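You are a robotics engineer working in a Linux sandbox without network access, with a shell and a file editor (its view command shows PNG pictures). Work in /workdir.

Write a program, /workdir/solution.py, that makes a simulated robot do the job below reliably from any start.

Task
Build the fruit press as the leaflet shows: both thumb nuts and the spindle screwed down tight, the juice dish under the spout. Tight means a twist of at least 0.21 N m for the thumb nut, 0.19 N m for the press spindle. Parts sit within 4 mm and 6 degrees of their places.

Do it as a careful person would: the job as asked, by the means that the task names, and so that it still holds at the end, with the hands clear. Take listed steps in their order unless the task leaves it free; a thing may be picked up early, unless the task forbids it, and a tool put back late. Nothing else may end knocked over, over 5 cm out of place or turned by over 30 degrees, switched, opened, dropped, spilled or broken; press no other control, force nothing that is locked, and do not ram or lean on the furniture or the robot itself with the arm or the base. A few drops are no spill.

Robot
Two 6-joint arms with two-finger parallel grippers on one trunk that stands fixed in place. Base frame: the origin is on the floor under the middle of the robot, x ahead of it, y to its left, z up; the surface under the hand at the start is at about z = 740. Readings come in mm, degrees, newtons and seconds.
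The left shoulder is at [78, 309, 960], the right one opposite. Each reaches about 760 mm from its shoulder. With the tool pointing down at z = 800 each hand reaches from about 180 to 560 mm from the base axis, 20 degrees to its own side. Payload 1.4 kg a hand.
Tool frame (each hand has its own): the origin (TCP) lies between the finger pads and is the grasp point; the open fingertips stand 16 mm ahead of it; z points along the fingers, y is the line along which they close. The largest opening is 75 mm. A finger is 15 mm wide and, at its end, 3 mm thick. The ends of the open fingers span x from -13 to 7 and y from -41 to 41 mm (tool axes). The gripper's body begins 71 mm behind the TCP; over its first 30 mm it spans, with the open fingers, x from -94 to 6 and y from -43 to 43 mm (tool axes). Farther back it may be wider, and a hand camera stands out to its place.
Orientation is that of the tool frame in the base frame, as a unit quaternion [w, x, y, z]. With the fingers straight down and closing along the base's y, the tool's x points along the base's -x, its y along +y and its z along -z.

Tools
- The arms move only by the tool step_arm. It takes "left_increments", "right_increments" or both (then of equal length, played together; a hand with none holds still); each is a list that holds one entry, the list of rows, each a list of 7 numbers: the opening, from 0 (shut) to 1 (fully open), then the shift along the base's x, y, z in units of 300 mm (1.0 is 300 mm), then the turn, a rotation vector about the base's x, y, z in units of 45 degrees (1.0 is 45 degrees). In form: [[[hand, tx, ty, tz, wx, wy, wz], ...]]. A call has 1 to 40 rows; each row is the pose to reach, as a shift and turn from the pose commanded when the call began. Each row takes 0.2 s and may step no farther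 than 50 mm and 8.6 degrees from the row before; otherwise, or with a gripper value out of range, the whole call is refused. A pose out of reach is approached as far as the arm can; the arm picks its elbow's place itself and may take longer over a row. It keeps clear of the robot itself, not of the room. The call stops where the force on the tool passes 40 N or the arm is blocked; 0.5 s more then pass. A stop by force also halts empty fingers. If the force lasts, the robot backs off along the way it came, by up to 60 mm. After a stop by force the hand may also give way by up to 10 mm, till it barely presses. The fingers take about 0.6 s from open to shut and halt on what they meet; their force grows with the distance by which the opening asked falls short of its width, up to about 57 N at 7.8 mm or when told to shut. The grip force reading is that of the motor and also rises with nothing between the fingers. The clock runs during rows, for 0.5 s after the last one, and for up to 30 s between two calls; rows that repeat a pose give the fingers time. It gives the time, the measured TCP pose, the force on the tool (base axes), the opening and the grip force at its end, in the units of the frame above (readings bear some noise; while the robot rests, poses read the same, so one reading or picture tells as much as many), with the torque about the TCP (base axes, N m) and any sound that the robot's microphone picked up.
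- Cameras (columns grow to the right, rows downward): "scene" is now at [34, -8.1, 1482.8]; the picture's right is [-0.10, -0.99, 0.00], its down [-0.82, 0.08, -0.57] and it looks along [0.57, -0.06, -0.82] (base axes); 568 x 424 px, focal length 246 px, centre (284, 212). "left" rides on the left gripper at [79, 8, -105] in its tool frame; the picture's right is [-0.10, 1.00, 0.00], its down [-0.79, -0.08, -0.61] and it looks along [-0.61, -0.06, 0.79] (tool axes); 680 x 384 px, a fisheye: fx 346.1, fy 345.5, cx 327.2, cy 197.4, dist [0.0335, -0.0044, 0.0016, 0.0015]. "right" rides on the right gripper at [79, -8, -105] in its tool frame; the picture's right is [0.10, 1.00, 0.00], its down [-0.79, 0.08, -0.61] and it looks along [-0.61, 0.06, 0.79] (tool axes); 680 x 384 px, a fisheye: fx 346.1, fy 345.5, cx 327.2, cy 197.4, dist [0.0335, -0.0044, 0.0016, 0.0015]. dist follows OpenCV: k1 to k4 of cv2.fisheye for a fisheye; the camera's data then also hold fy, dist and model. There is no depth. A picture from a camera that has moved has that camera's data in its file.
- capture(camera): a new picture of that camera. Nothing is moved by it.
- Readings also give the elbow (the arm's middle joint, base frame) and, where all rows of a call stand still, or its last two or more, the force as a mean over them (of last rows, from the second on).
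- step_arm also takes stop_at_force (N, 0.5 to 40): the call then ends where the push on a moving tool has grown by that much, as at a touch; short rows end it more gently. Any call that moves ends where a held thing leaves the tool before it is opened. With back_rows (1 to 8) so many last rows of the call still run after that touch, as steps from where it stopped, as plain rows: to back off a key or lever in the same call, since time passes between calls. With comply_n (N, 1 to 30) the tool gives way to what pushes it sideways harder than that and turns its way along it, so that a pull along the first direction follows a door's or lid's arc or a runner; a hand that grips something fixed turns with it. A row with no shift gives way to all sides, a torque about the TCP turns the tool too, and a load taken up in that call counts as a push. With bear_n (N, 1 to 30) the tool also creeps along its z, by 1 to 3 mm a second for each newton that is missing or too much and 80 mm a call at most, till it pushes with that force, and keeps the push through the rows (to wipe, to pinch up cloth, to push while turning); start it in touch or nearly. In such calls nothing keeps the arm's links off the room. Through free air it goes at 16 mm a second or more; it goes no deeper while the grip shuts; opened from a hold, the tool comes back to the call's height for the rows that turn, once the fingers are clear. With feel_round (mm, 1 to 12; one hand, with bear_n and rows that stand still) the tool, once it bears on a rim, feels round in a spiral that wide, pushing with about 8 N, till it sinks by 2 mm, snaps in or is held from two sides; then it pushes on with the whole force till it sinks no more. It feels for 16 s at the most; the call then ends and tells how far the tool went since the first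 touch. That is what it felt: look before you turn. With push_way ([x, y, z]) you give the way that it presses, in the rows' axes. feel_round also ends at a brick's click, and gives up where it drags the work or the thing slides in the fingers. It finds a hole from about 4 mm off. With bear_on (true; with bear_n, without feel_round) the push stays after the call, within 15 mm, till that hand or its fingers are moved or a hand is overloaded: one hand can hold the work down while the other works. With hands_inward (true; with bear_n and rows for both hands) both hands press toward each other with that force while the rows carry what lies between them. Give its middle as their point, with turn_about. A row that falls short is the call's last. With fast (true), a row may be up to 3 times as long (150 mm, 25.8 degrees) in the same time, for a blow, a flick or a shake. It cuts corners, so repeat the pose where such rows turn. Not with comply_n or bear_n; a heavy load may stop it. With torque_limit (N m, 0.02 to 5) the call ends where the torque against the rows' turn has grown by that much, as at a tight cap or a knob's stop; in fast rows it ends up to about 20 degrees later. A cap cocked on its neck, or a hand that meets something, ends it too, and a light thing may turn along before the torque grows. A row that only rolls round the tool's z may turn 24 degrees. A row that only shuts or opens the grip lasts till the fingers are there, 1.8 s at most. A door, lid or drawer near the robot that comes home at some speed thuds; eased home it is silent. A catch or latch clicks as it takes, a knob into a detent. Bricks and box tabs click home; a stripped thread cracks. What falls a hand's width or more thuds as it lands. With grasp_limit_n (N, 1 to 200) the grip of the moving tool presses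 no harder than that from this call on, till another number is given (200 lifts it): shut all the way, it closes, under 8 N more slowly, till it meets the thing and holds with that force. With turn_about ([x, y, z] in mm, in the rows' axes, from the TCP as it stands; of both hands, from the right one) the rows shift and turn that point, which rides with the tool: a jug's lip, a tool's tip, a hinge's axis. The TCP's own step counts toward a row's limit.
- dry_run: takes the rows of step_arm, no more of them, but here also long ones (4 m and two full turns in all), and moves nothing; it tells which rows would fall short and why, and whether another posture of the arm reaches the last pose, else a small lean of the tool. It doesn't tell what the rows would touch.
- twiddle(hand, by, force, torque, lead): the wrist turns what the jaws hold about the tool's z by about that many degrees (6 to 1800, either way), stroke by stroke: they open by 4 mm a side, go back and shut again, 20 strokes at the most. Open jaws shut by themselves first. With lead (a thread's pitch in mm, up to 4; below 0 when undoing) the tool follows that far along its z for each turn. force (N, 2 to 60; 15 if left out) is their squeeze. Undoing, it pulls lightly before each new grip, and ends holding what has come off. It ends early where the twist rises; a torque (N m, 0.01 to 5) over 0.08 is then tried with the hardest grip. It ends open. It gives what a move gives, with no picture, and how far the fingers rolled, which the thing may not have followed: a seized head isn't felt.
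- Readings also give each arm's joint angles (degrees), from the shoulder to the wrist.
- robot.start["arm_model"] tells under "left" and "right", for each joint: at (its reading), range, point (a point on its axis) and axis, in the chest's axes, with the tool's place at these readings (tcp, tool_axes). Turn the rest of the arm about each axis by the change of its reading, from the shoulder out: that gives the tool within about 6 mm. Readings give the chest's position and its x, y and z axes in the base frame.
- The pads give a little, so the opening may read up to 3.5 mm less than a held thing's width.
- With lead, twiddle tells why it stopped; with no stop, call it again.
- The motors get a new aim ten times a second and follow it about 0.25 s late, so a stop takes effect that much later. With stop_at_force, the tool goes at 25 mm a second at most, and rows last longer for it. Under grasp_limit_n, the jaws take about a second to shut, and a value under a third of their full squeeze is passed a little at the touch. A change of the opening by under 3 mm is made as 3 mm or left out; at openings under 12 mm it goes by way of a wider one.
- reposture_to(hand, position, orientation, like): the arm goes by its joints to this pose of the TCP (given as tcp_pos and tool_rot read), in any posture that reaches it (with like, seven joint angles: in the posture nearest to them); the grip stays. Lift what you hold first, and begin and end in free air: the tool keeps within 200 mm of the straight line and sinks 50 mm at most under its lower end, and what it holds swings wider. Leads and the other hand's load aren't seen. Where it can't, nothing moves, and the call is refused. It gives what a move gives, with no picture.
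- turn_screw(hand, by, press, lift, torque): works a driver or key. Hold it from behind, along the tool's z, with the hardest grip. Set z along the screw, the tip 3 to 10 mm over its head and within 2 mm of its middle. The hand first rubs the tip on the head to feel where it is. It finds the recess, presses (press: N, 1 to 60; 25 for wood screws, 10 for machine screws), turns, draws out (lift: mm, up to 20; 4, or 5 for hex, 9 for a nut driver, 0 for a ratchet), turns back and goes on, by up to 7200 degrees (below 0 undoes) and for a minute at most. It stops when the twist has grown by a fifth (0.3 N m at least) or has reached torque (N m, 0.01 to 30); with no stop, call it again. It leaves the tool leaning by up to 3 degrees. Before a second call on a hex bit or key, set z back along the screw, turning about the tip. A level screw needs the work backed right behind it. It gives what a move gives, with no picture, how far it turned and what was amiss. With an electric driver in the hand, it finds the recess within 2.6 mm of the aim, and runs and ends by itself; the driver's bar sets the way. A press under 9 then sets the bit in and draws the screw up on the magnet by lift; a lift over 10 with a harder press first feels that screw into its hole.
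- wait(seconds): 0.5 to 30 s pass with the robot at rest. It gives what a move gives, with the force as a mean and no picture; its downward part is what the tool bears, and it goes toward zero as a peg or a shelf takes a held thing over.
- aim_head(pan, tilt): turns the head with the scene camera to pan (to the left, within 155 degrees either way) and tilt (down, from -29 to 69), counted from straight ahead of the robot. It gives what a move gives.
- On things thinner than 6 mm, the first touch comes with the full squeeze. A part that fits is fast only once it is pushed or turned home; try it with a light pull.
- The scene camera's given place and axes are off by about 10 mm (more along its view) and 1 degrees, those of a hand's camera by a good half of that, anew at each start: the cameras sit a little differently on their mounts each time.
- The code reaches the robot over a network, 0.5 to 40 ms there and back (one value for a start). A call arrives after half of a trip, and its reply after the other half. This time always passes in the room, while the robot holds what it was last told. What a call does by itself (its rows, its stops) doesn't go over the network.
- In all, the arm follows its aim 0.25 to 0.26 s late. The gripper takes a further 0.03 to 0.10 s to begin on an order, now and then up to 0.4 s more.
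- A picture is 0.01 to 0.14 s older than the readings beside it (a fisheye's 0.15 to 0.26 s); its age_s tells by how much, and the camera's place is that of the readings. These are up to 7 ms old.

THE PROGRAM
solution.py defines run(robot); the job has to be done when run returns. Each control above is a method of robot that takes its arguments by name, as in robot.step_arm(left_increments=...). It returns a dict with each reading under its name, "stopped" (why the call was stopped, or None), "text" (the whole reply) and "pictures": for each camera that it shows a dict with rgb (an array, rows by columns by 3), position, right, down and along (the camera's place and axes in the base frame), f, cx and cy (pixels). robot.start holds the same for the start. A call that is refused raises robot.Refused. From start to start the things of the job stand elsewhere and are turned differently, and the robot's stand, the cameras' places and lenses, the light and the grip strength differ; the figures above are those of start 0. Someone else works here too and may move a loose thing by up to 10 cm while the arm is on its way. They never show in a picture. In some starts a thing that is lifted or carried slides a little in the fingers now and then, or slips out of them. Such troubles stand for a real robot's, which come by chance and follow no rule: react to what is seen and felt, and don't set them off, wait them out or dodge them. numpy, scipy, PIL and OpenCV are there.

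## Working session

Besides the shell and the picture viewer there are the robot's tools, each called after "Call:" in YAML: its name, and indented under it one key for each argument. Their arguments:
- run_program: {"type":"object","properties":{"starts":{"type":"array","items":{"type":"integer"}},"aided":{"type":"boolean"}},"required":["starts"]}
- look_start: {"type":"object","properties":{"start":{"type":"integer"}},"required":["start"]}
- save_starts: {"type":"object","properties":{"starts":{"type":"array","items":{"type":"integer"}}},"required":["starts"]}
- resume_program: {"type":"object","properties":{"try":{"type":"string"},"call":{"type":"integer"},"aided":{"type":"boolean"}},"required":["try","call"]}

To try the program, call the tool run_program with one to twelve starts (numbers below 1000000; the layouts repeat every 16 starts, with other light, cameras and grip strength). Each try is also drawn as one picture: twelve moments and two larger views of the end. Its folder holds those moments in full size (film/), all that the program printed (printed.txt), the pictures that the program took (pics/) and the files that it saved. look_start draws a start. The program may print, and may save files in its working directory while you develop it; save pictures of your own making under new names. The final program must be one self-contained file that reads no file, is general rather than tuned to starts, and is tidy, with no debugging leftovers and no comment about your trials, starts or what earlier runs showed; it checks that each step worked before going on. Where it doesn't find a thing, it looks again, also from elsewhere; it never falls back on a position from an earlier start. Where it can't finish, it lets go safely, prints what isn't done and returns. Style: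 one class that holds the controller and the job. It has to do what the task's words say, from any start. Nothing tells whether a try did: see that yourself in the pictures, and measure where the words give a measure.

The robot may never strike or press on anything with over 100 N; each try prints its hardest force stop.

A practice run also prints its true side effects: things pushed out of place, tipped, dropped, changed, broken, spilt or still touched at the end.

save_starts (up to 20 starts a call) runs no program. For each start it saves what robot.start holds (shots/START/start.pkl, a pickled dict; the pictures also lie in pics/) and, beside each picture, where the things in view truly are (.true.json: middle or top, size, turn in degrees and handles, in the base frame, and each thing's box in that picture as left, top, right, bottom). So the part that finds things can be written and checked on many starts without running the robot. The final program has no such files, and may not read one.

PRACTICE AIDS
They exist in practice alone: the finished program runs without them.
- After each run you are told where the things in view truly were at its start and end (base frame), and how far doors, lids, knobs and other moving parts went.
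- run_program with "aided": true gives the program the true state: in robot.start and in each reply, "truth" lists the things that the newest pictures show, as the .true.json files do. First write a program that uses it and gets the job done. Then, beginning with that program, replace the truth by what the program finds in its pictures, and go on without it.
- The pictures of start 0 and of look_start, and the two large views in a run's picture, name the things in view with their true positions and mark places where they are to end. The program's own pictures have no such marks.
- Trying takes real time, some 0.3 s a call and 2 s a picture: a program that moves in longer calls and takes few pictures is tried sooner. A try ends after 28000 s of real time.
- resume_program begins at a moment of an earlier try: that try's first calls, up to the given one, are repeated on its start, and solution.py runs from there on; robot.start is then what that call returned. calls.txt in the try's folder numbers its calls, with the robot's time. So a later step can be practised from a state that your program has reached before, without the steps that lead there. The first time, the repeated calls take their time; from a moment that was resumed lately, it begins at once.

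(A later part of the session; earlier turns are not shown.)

Call:
run_program:
  starts: [43,44,41,38,36,48,50,51,53,62]

```text
start 43: the program ran to its end; ended at 2065 s after 1059 calls; force stops 0; side effects: none; picture: runs/043_start43/film.png
truly, at the start (base frame, mm): press base middle [482.0, -36.0, 836.0], turned -90.0 degrees; beech stave middle [568.0, 367.0, 787.0], turned -86.0 degrees; beech stave middle [572.0, 317.0, 787.0], turned -86.0 degrees; beech stave middle [575.0, 267.0, 787.0], turned -86.0 degrees; beech stave middle [579.0, 217.0, 787.0], turned -86.0 degrees; beech stave middle [583.0, 167.0, 787.0], turned -86.0 degrees; beech stave middle [503.0, 362.0, 787.0], turned -86.0 degrees; beech stave middle [507.0, 312.0, 787.0], turned -86.0 degrees; beech stave middle [511.0, 262.0, 787.0], turned -86.0 degrees; beech stave middle [514.0, 212.0, 787.0], turned -86.0 degrees; beech stave middle [518.0, 162.0, 787.0], turned -86.0 degrees; steel hoop middle [425.0, 191.0, 752.0], turned 99.0 degrees; pressing plate middle [539.0, -258.0, 789.0], turned -90.0 degrees; cross beam middle [343.0, -326.0, 753.0], turned -90.0 degrees; juice dish middle [443.0, 345.0, 761.0], turned -54.0 degrees; thumb nut middle [414.0, -238.0, 754.0], turned -38.0 degrees
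truly, at the end (base frame, mm): press base middle [482.0, -36.0, 836.0], turned -90.0 degrees; beech stave middle [476.0, -6.0, 842.0], turned -126.0 degrees; beech stave middle [557.0, -65.0, 842.0], turned -126.0 degrees; beech stave middle [532.0, -83.0, 842.0], turned -162.0 degrees; beech stave middle [567.0, -36.0, 842.0], turned -91.0 degrees; beech stave middle [467.0, -36.0, 842.0], turned -90.0 degrees; beech stave middle [557.0, -7.0, 842.0], turned 126.0 degrees; beech stave middle [477.0, -65.0, 842.0], turned -54.0 degrees; beech stave middle [502.0, 12.0, 842.0], turned 18.0 degrees; beech stave middle [501.0, -84.0, 842.0], turned -18.0 degrees; beech stave middle [532.0, 12.0, 842.0], turned -18.0 degrees; steel hoop middle [516.0, -37.0, 880.0], turned 114.0 degrees; pressing plate middle [514.0, -35.0, 858.0], turned -84.0 degrees; cross beam middle [517.0, -36.0, 913.0], turned -90.0 degrees; juice dish middle [409.0, -36.0, 771.0], turned 43.0 degrees; thumb nut middle [516.0, -141.0, 930.0], turned -64.0 degrees
The fruit press is built.

start 44: the program ran to its end; ended at 1857 s after 974 calls; force stops 0; side effects: none; picture: runs/043_start44/film.png
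truly, at the start (base frame, mm): press base middle [471.0, 5.0, 836.0], turned -86.0 degrees; beech stave middle [581.0, 411.0, 787.0], turned -91.0 degrees; beech stave middle [580.0, 361.0, 787.0], turned -91.0 degrees; beech stave middle [579.0, 311.0, 787.0], turned -91.0 degrees; beech stave middle [577.0, 261.0, 787.0], turned -91.0 degrees; beech stave middle [576.0, 211.0, 787.0], turned -91.0 degrees; beech stave middle [516.0, 412.0, 787.0], turned -91.0 degrees; beech stave middle [515.0, 362.0, 787.0], turned -91.0 degrees; beech stave middle [514.0, 312.0, 787.0], turned -91.0 degrees; beech stave middle [512.0, 262.0, 787.0], turned -91.0 degrees; beech stave middle [511.0, 212.0, 787.0], turned -91.0 degrees; steel hoop middle [410.0, 255.0, 752.0], turned -71.0 degrees; pressing plate middle [542.0, -222.0, 789.0], turned -91.0 degrees; cross beam middle [345.0, -288.0, 753.0], turned -91.0 degrees; juice dish middle [441.0, 383.0, 761.0], turned -86.0 degrees; thumb nut middle [461.0, -173.0, 754.0], turned 155.0 degrees
truly, at the end (base frame, mm): press base middle [471.0, 5.0, 836.0], turned -86.0 degrees; beech stave middle [548.0, -20.0, 842.0], turned -122.0 degrees; beech stave middle [456.0, 3.0, 842.0], turned 93.0 degrees; beech stave middle [555.0, 10.0, 842.0], turned -86.0 degrees; beech stave middle [463.0, 34.0, 842.0], turned -122.0 degrees; beech stave middle [525.0, -40.0, 842.0], turned -157.0 degrees; beech stave middle [494.0, -42.0, 842.0], turned 166.0 degrees; beech stave middle [487.0, 54.0, 842.0], turned -158.0 degrees; beech stave middle [467.0, -25.0, 842.0], turned 130.0 degrees; beech stave middle [544.0, 39.0, 842.0], turned -51.0 degrees; beech stave middle [518.0, 56.0, 842.0], turned -15.0 degrees; steel hoop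 middle [504.0, 7.0, 880.0], turned -101.0 degrees; pressing plate middle [504.0, 8.0, 858.0], turned -84.0 degrees; cross beam middle [505.0, 7.0, 913.0], turned -86.0 degrees; juice dish middle [399.0, 0.0, 771.0], turned 26.0 degrees; thumb nut middle [499.0, 112.0, 930.0], turned 48.0 degrees
Trying again: a pose is out of reach.
Trying again: the juice dish did not come up.
The fruit press is built.

start 41: the program ran to its end; ended at 1917 s after 978 calls; force stops 0; side effects: none; picture: runs/043_start41/film.png
truly, at the start (base frame, mm): press base middle [451.0, -33.0, 836.0], turned -87.0 degrees; beech stave middle [568.0, 360.0, 787.0], turned -90.0 degrees; beech stave middle [568.0, 310.0, 787.0], turned -90.0 degrees; beech stave middle [568.0, 260.0, 787.0], turned -90.0 degrees; beech stave middle [568.0, 210.0, 787.0], turned -90.0 degrees; beech stave middle [568.0, 160.0, 787.0], turned -90.0 degrees; beech stave middle [503.0, 360.0, 787.0], turned -90.0 degrees; beech stave middle [503.0, 310.0, 787.0], turned -90.0 degrees; beech stave middle [503.0, 260.0, 787.0], turned -90.0 degrees; beech stave middle [503.0, 210.0, 787.0], turned -90.0 degrees; beech stave middle [503.0, 160.0, 787.0], turned -90.0 degrees; steel hoop middle [383.0, 210.0, 752.0], turned -90.0 degrees; pressing plate middle [553.0, -289.0, 789.0], turned -95.0 degrees; cross beam middle [353.0, -343.0, 753.0], turned -95.0 degrees; juice dish middle [406.0, 438.0, 756.0], turned -145.0 degrees; thumb nut middle [454.0, -262.0, 754.0], turned 145.0 degrees
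truly, at the end (base frame, mm): press base middle [451.0, -33.0, 836.0], turned -87.0 degrees; beech stave middle [436.0, -34.0, 842.0], turned -87.0 degrees; beech stave middle [527.0, -59.0, 842.0], turned -122.0 degrees; beech stave middle [504.0, -78.0, 842.0], turned -159.0 degrees; beech stave middle [535.0, -29.0, 842.0], turned -87.0 degrees; beech stave middle [444.0, -4.0, 842.0], turned -123.0 degrees; beech stave middle [498.0, 17.0, 842.0], turned 165.0 degrees; beech stave middle [447.0, -63.0, 842.0], turned 129.0 degrees; beech stave middle [525.0, 0.0, 842.0], turned -51.0 degrees; beech stave middle [468.0, 15.0, 842.0], turned 20.0 degrees; beech stave middle [473.0, -80.0, 842.0], turned -15.0 degrees; steel hoop middle [486.0, -32.0, 880.0], turned -150.0 degrees; pressing plate middle [484.0, -30.0, 858.0], turned -91.0 degrees; cross beam middle [486.0, -31.0, 913.0], turned -87.0 degrees; juice dish middle [379.0, -36.0, 771.0], turned -31.0 degrees; thumb nut middle [480.0, 73.0, 930.0], turned 139.0 degrees
Trying again: the fingers missed the spindle.
The fruit press is built.

start 38: the program ran to its end; ended at 1995 s after 962 calls; force stops 0; side effects: none; picture: runs/043_start38/film.png
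truly, at the start (base frame, mm): press base middle [499.0, -8.0, 836.0], turned -6.0 degrees; beech stave middle [576.0, 420.0, 787.0], turned -89.0 degrees; beech stave middle [577.0, 370.0, 787.0], turned -89.0 degrees; beech stave middle [578.0, 320.0, 787.0], turned -89.0 degrees; beech stave middle [579.0, 270.0, 787.0], turned -89.0 degrees; beech stave middle [581.0, 220.0, 787.0], turned -89.0 degrees; beech stave middle [511.0, 419.0, 787.0], turned -89.0 degrees; beech stave middle [512.0, 369.0, 787.0], turned -89.0 degrees; beech stave middle [513.0, 319.0, 787.0], turned -89.0 degrees; beech stave middle [514.0, 269.0, 787.0], turned -89.0 degrees; beech stave middle [516.0, 219.0, 787.0], turned -89.0 degrees; steel hoop middle [384.0, 250.0, 752.0], turned -34.0 degrees; pressing plate middle [533.0, -231.0, 789.0], turned 42.0 degrees; cross beam middle [343.0, -290.0, 753.0], turned -90.0 degrees; juice dish middle [347.0, 426.0, 761.0], turned 78.0 degrees; thumb nut middle [282.0, -307.0, 749.0], turned 111.0 degrees
truly, at the end (base frame, mm): press base middle [500.0, -8.0, 836.0], turned -6.0 degrees; beech stave middle [470.0, -10.0, 842.0], turned 138.0 degrees; beech stave middle [478.0, 70.0, 842.0], turned -150.0 degrees; beech stave middle [528.0, -16.0, 842.0], turned -150.0 degrees; beech stave middle [457.0, 47.0, 842.0], turned -114.0 degrees; beech stave middle [548.0, 7.0, 842.0], turned -114.0 degrees; beech stave middle [536.0, 65.0, 842.0], turned 138.0 degrees; beech stave middle [455.0, 16.0, 842.0], turned 102.0 degrees; beech stave middle [498.0, -23.0, 842.0], turned 175.0 degrees; beech stave middle [508.0, 77.0, 842.0], turned -6.0 degrees; beech stave middle [551.0, 38.0, 842.0], turned -78.0 degrees; steel hoop middle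 [502.0, 27.0, 880.0], turned 173.0 degrees; pressing plate middle [502.0, 28.0, 858.0], turned 59.0 degrees; cross beam middle [503.0, 27.0, 913.0], turned -6.0 degrees; juice dish middle [494.0, -79.0, 771.0], turned -65.0 degrees; thumb nut middle [398.0, 38.0, 930.0], turned 11.0 degrees
Trying again: a tray is not to be seen.
Trying again: the spindle is not where it was.
The fruit press is built.

start 36: the program ran to its end; ended at 2029 s after 972 calls; force stops 0; side effects: none; picture: runs/043_start36/film.png
truly, at the start (base frame, mm): press base middle [407.0, -89.0, 836.0], turned -84.0 degrees; beech stave middle [520.0, 319.0, 787.0], turned -89.0 degrees; beech stave middle [521.0, 269.0, 787.0], turned -89.0 degrees; beech stave middle [522.0, 219.0, 787.0], turned -89.0 degrees; beech stave middle [523.0, 169.0, 787.0], turned -89.0 degrees; beech stave middle [524.0, 119.0, 787.0], turned -89.0 degrees; beech stave middle [455.0, 318.0, 787.0], turned -89.0 degrees; beech stave middle [456.0, 268.0, 787.0], turned -89.0 degrees; beech stave middle [457.0, 218.0, 787.0], turned -89.0 degrees; beech stave middle [458.0, 168.0, 787.0], turned -89.0 degrees; beech stave middle [459.0, 118.0, 787.0], turned -89.0 degrees; steel hoop middle [338.0, 165.0, 752.0], turned -89.0 degrees; pressing plate middle [488.0, -320.0, 789.0], turned -90.0 degrees; cross beam middle [293.0, -390.0, 753.0], turned -90.0 degrees; juice dish middle [345.0, 283.0, 761.0], turned 44.0 degrees; thumb nut middle [395.0, -308.0, 754.0], turned 92.0 degrees
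truly, at the end (base frame, mm): press base middle [407.0, -89.0, 836.0], turned -84.0 degrees; beech stave middle [392.0, -90.0, 842.0], turned 96.0 degrees; beech stave middle [400.0, -61.0, 843.0], turned -120.0 degrees; beech stave middle [405.0, -118.0, 842.0], turned -48.0 degrees; beech stave middle [431.0, -134.0, 842.0], turned -12.0 degrees; beech stave middle [485.0, -110.0, 842.0], turned -120.0 degrees; beech stave middle [421.0, -39.0, 842.0], turned 24.0 degrees; beech stave middle [479.0, -51.0, 842.0], turned -48.0 degrees; beech stave middle [462.0, -130.0, 842.0], turned -156.0 degrees; beech stave middle [451.0, -36.0, 842.0], turned -12.0 degrees; beech stave middle [492.0, -79.0, 842.0], turned -84.0 degrees; steel hoop middle [441.0, -84.0, 880.0], turned -93.0 degrees; pressing plate middle [442.0, -83.0, 858.0], turned -79.0 degrees; cross beam middle [442.0, -85.0, 913.0], turned -84.0 degrees; juice dish middle [336.0, -97.0, 771.0], turned -121.0 degrees; thumb nut middle [453.0, -189.0, 930.0], turned 99.0 degrees
Trying again: the spindle is not where it was.
Trying again: the juice dish is not where it was.
Trying again: the juice dish does not sit in its place.
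The fruit press is built.

start 48: the program ran to its end; ended at 1861 s after 944 calls; force stops 0; side effects: none; picture: runs/043_start48/film.png
truly, at the start (base frame, mm): press base middle [480.0, -48.0, 836.0], turned -89.0 degrees; beech stave middle [580.0, 358.0, 787.0], turned -87.0 degrees; beech stave middle [583.0, 308.0, 787.0], turned -87.0 degrees; beech stave middle [585.0, 258.0, 787.0], turned -87.0 degrees; beech stave middle [588.0, 208.0, 787.0], turned -87.0 degrees; beech stave middle [590.0, 158.0, 787.0], turned -87.0 degrees; beech stave middle [515.0, 355.0, 787.0], turned -87.0 degrees; beech stave middle [518.0, 305.0, 787.0], turned -87.0 degrees; beech stave middle [520.0, 255.0, 787.0], turned -87.0 degrees; beech stave middle [523.0, 205.0, 787.0], turned -87.0 degrees; beech stave middle [525.0, 155.0, 787.0], turned -87.0 degrees; steel hoop middle [403.0, 199.0, 752.0], turned -87.0 degrees; pressing plate middle [538.0, -270.0, 789.0], turned -90.0 degrees; cross beam middle [343.0, -340.0, 753.0], turned -90.0 degrees; juice dish middle [409.0, 438.0, 756.0], turned -65.0 degrees; thumb nut middle [300.0, -164.0, 749.0], turned 96.0 degrees
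truly, at the end (base frame, mm): press base middle [480.0, -47.0, 836.0], turned -89.0 degrees; beech stave middle [474.0, -19.0, 842.0], turned -125.0 degrees; beech stave middle [556.0, -75.0, 842.0], turned -124.0 degrees; beech stave middle [531.0, -94.0, 842.0], turned -161.0 degrees; beech stave middle [565.0, -46.0, 842.0], turned -88.0 degrees; beech stave middle [465.0, -48.0, 842.0], turned -89.0 degrees; beech stave middle [554.0, -16.0, 842.0], turned 127.0 degrees; beech stave middle [475.0, -77.0, 842.0], turned -53.0 degrees; beech stave middle [500.0, -95.0, 842.0], turned -16.0 degrees; beech stave middle [498.0, 0.0, 842.0], turned 19.0 degrees; beech stave middle [529.0, 1.0, 842.0], turned -17.0 degrees; steel hoop middle [513.0, -46.0, 880.0], turned -120.0 degrees; pressing plate middle [513.0, -46.0, 858.0], turned -83.0 degrees; cross beam middle [515.0, -47.0, 913.0], turned -89.0 degrees; juice dish middle [409.0, -48.0, 771.0], turned 45.0 degrees; thumb nut middle [517.0, -152.0, 930.0], turned 138.0 degrees
The fruit press is built.

start 50: the program ran to its end; ended at 1923 s after 1021 calls; force stops 0; side effects: none; picture: runs/043_start50/film.png
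truly, at the start (base frame, mm): press base middle [507.0, 20.0, 836.0], turned -92.0 degrees; beech stave middle [576.0, 418.0, 787.0], turned -90.0 degrees; beech stave middle [576.0, 368.0, 787.0], turned -90.0 degrees; beech stave middle [576.0, 318.0, 787.0], turned -90.0 degrees; beech stave middle [576.0, 268.0, 787.0], turned -90.0 degrees; beech stave middle [576.0, 218.0, 787.0], turned -90.0 degrees; beech stave middle [511.0, 418.0, 787.0], turned -90.0 degrees; beech stave middle [511.0, 368.0, 787.0], turned -90.0 degrees; beech stave middle [511.0, 318.0, 787.0], turned -90.0 degrees; beech stave middle [511.0, 268.0, 787.0], turned -90.0 degrees; beech stave middle [511.0, 218.0, 787.0], turned -90.0 degrees; steel hoop middle [391.0, 268.0, 752.0], turned -90.0 degrees; pressing plate middle [538.0, -220.0, 789.0], turned -90.0 degrees; cross beam middle [343.0, -290.0, 753.0], turned -90.0 degrees; juice dish middle [374.0, 419.0, 761.0], turned -144.0 degrees; thumb nut middle [416.0, -169.0, 754.0], turned -87.0 degrees
truly, at the end (base frame, mm): press base middle [507.0, 20.0, 836.0], turned -92.0 degrees; beech stave middle [492.0, 21.0, 842.0], turned -93.0 degrees; beech stave middle [503.0, 50.0, 842.0], turned -128.0 degrees; beech stave middle [556.0, -29.0, 842.0], turned -164.0 degrees; beech stave middle [581.0, -12.0, 842.0], turned -128.0 degrees; beech stave middle [592.0, 17.0, 842.0], turned -92.0 degrees; beech stave middle [525.0, -28.0, 842.0], turned 160.0 degrees; beech stave middle [529.0, 67.0, 842.0], turned -164.0 degrees; beech stave middle [501.0, -9.0, 842.0], turned 122.0 degrees; beech stave middle [583.0, 47.0, 842.0], turned -56.0 degrees; beech stave middle [560.0, 66.0, 842.0], turned -20.0 degrees; steel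 hoop middle [544.0, 19.0, 880.0], turned -81.0 degrees; pressing plate middle [541.0, 20.0, 858.0], turned -64.0 degrees; cross beam middle [543.0, 20.0, 913.0], turned -92.0 degrees; juice dish middle [436.0, 24.0, 771.0], turned -15.0 degrees; thumb nut middle [546.0, 124.0, 930.0], turned -156.0 degrees
Trying again: the thumb nut is not where it was.
The fruit press is built.

start 51: the program ran to its end; ended at 1758 s after 832 calls; force stops 0; side effects: none; picture: runs/043_start51/film.png
truly, at the start (base frame, mm): press base middle [420.0, -39.0, 836.0], turned -97.0 degrees; beech stave middle [518.0, 360.0, 787.0], turned -90.0 degrees; beech stave middle [518.0, 310.0, 787.0], turned -90.0 degrees; beech stave middle [518.0, 260.0, 787.0], turned -90.0 degrees; beech stave middle [518.0, 210.0, 787.0], turned -90.0 degrees; beech stave middle [518.0, 160.0, 787.0], turned -90.0 degrees; beech stave middle [453.0, 360.0, 787.0], turned -90.0 degrees; beech stave middle [453.0, 310.0, 787.0], turned -90.0 degrees; beech stave middle [453.0, 260.0, 787.0], turned -90.0 degrees; beech stave middle [453.0, 210.0, 787.0], turned -90.0 degrees; beech stave middle [453.0, 160.0, 787.0], turned -90.0 degrees; steel hoop middle [350.0, 202.0, 752.0], turned -157.0 degrees; pressing plate middle [507.0, -274.0, 789.0], turned -90.0 degrees; cross beam middle [312.0, -346.0, 753.0], turned -90.0 degrees; juice dish middle [287.0, 345.0, 761.0], turned -169.0 degrees; thumb nut middle [406.0, -234.0, 754.0], turned 23.0 degrees
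truly, at the end (base frame, mm): press base middle [419.0, -39.0, 836.0], turned -97.0 degrees; beech stave middle [405.0, -38.0, 842.0], turned 83.0 degrees; beech stave middle [491.0, -77.0, 842.0], turned -134.0 degrees; beech stave middle [464.0, -92.0, 842.0], turned -169.0 degrees; beech stave middle [410.0, -68.0, 842.0], turned -61.0 degrees; beech stave middle [444.0, 6.0, 842.0], turned 11.0 degrees; beech stave middle [498.0, -19.0, 842.0], turned 119.0 degrees; beech stave middle [417.0, -9.0, 842.0], turned 47.0 degrees; beech stave middle [434.0, -89.0, 842.0], turned -24.0 degrees; beech stave middle [475.0, 2.0, 842.0], turned -25.0 degrees; steel hoop middle [454.0, -42.0, 880.0], turned -45.0 degrees; pressing plate middle [455.0, -42.0, 858.0], turned -92.0 degrees; cross beam middle [455.0, -44.0, 913.0], turned -96.0 degrees; juice dish middle [347.0, -31.0, 771.0], turned 5.0 degrees; thumb nut middle [466.0, 61.0, 930.0], turned -65.0 degrees; thumb nut middle [442.0, -148.0, 930.0], turned 136.0 degrees
The fruit press is built.

start 53: the program ran to its end; ended at 2191 s after 1129 calls; force stops 0; side effects: none; picture: runs/043_start53/film.png
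truly, at the start (base frame, mm): press base middle [439.0, -93.0, 836.0], turned 179.0 degrees; beech stave middle [516.0, 310.0, 787.0], turned -89.0 degrees; beech stave middle [517.0, 260.0, 787.0], turned -89.0 degrees; beech stave middle [518.0, 210.0, 787.0], turned -89.0 degrees; beech stave middle [519.0, 160.0, 787.0], turned -89.0 degrees; beech stave middle [520.0, 110.0, 787.0], turned -89.0 degrees; beech stave middle [451.0, 309.0, 787.0], turned -89.0 degrees; beech stave middle [452.0, 259.0, 787.0], turned -89.0 degrees; beech stave middle [453.0, 209.0, 787.0], turned -89.0 degrees; beech stave middle [454.0, 159.0, 787.0], turned -89.0 degrees; beech stave middle [455.0, 109.0, 787.0], turned -89.0 degrees; steel hoop middle [334.0, 157.0, 752.0], turned -89.0 degrees; pressing plate middle [488.0, -320.0, 789.0], turned -90.0 degrees; cross beam middle [293.0, -390.0, 753.0], turned -90.0 degrees; juice dish middle [309.0, 274.0, 761.0], turned -161.0 degrees; thumb nut middle [229.0, -444.0, 749.0], turned -55.0 degrees
truly, at the end (base frame, mm): press base middle [439.0, -93.0, 836.0], turned 179.0 degrees; beech stave middle [409.0, -87.0, 842.0], turned -145.0 degrees; beech stave middle [408.0, -168.0, 842.0], turned -36.0 degrees; beech stave middle [486.0, -114.0, 842.0], turned -72.0 degrees; beech stave middle [469.0, -88.0, 842.0], turned -37.0 degrees; beech stave middle [485.0, -144.0, 842.0], turned -110.0 degrees; beech stave middle [439.0, -78.0, 842.0], turned 179.0 degrees; beech stave middle [391.0, -143.0, 842.0], turned -73.0 degrees; beech stave middle [391.0, -112.0, 842.0], turned -109.0 degrees; beech stave middle [437.0, -178.0, 842.0], turned -1.0 degrees; beech stave middle [467.0, -169.0, 842.0], turned -145.0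 degrees; steel hoop middle [437.0, -127.0, 880.0], turned 121.0 degrees; pressing plate middle [440.0, -126.0, 858.0], turned 168.0 degrees; cross beam middle [439.0, -128.0, 913.0], turned -1.0 degrees; juice dish middle [442.0, -21.0, 771.0], turned -118.0 degrees; thumb nut middle [543.0, -130.0, 930.0], turned 62.0 degrees
Trying again: the pressing plate is not where it was.
Trying again: the spindle did not come up.
Trying again: the juice dish does not sit in its place.
The fruit press is built.

start 62: the program ran to its end; ended at 1807 s after 914 calls; force stops 0; side effects: none; picture: runs/043_start62/film.png
truly, at the start (base frame, mm): press base middle [486.0, 11.0, 836.0], turned -85.0 degrees; beech stave middle [568.0, 410.0, 787.0], turned -90.0 degrees; beech stave middle [568.0, 360.0, 787.0], turned -90.0 degrees; beech stave middle [568.0, 310.0, 787.0], turned -90.0 degrees; beech stave middle [568.0, 260.0, 787.0], turned -90.0 degrees; beech stave middle [568.0, 210.0, 787.0], turned -90.0 degrees; beech stave middle [503.0, 410.0, 787.0], turned -90.0 degrees; beech stave middle [503.0, 360.0, 787.0], turned -90.0 degrees; beech stave middle [503.0, 310.0, 787.0], turned -90.0 degrees; beech stave middle [503.0, 260.0, 787.0], turned -90.0 degrees; beech stave middle [503.0, 210.0, 787.0], turned -90.0 degrees; steel hoop middle [383.0, 260.0, 752.0], turned -90.0 degrees; pressing plate middle [538.0, -238.0, 789.0], turned -91.0 degrees; cross beam middle [342.0, -303.0, 753.0], turned -91.0 degrees; juice dish middle [445.0, 487.0, 756.0], turned -118.0 degrees; thumb nut middle [282.0, -222.0, 749.0], turned -171.0 degrees
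truly, at the end (base frame, mm): press base middle [486.0, 11.0, 836.0], turned -84.0 degrees; beech stave middle [471.0, 10.0, 842.0], turned -83.0 degrees; beech stave middle [571.0, 19.0, 842.0], turned -85.0 degrees; beech stave middle [541.0, -31.0, 842.0], turned -157.0 degrees; beech stave middle [564.0, -10.0, 842.0], turned -120.0 degrees; beech stave middle [478.0, 40.0, 842.0], turned -120.0 degrees; beech stave middle [501.0, 60.0, 842.0], turned -157.0 degrees; beech stave middle [532.0, 63.0, 842.0], turned 168.0 degrees; beech stave middle [484.0, -18.0, 842.0], turned 132.0 degrees; beech stave middle [558.0, 48.0, 842.0], turned -48.0 degrees; beech stave middle [510.0, -34.0, 842.0], turned -13.0 degrees; steel hoop middle [522.0, 16.0, 880.0], turned 132.0 degrees; pressing plate middle [519.0, 15.0, 858.0], turned -71.0 degrees; cross beam middle [520.0, 15.0, 913.0], turned -85.0 degrees; juice dish middle [414.0, 5.0, 771.0], turned -30.0 degrees; thumb nut middle [531.0, -90.0, 930.0], turned 81.0 degrees
The fruit press is built.
```

```bash
cd /workdir; ls; ls runs | tail -15; wc -l src/*
```

```text
dev
pics
runs
shots
solution.py
src
src_bak1
src_bak2
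src_bak3
src_bak4
src_bak5
start0
tools
view
042_start42
042_start43
042_start44
042_start45
042_start47
043_start36
043_start38
043_start41
043_start43
043_start44
043_start48
043_start50
043_start51
043_start53
043_start62
    97 src/a_geom.py
   106 src/b_arm.py
   440 src/c_vision.py
   207 src/d_parts.py
   393 src/e_robot.py
   203 src/f_find.py
   462 src/f_hands.py
    76 src/g_screws.py
    93 src/h_job.py
     2 src/z_run.py
  2079 total
```

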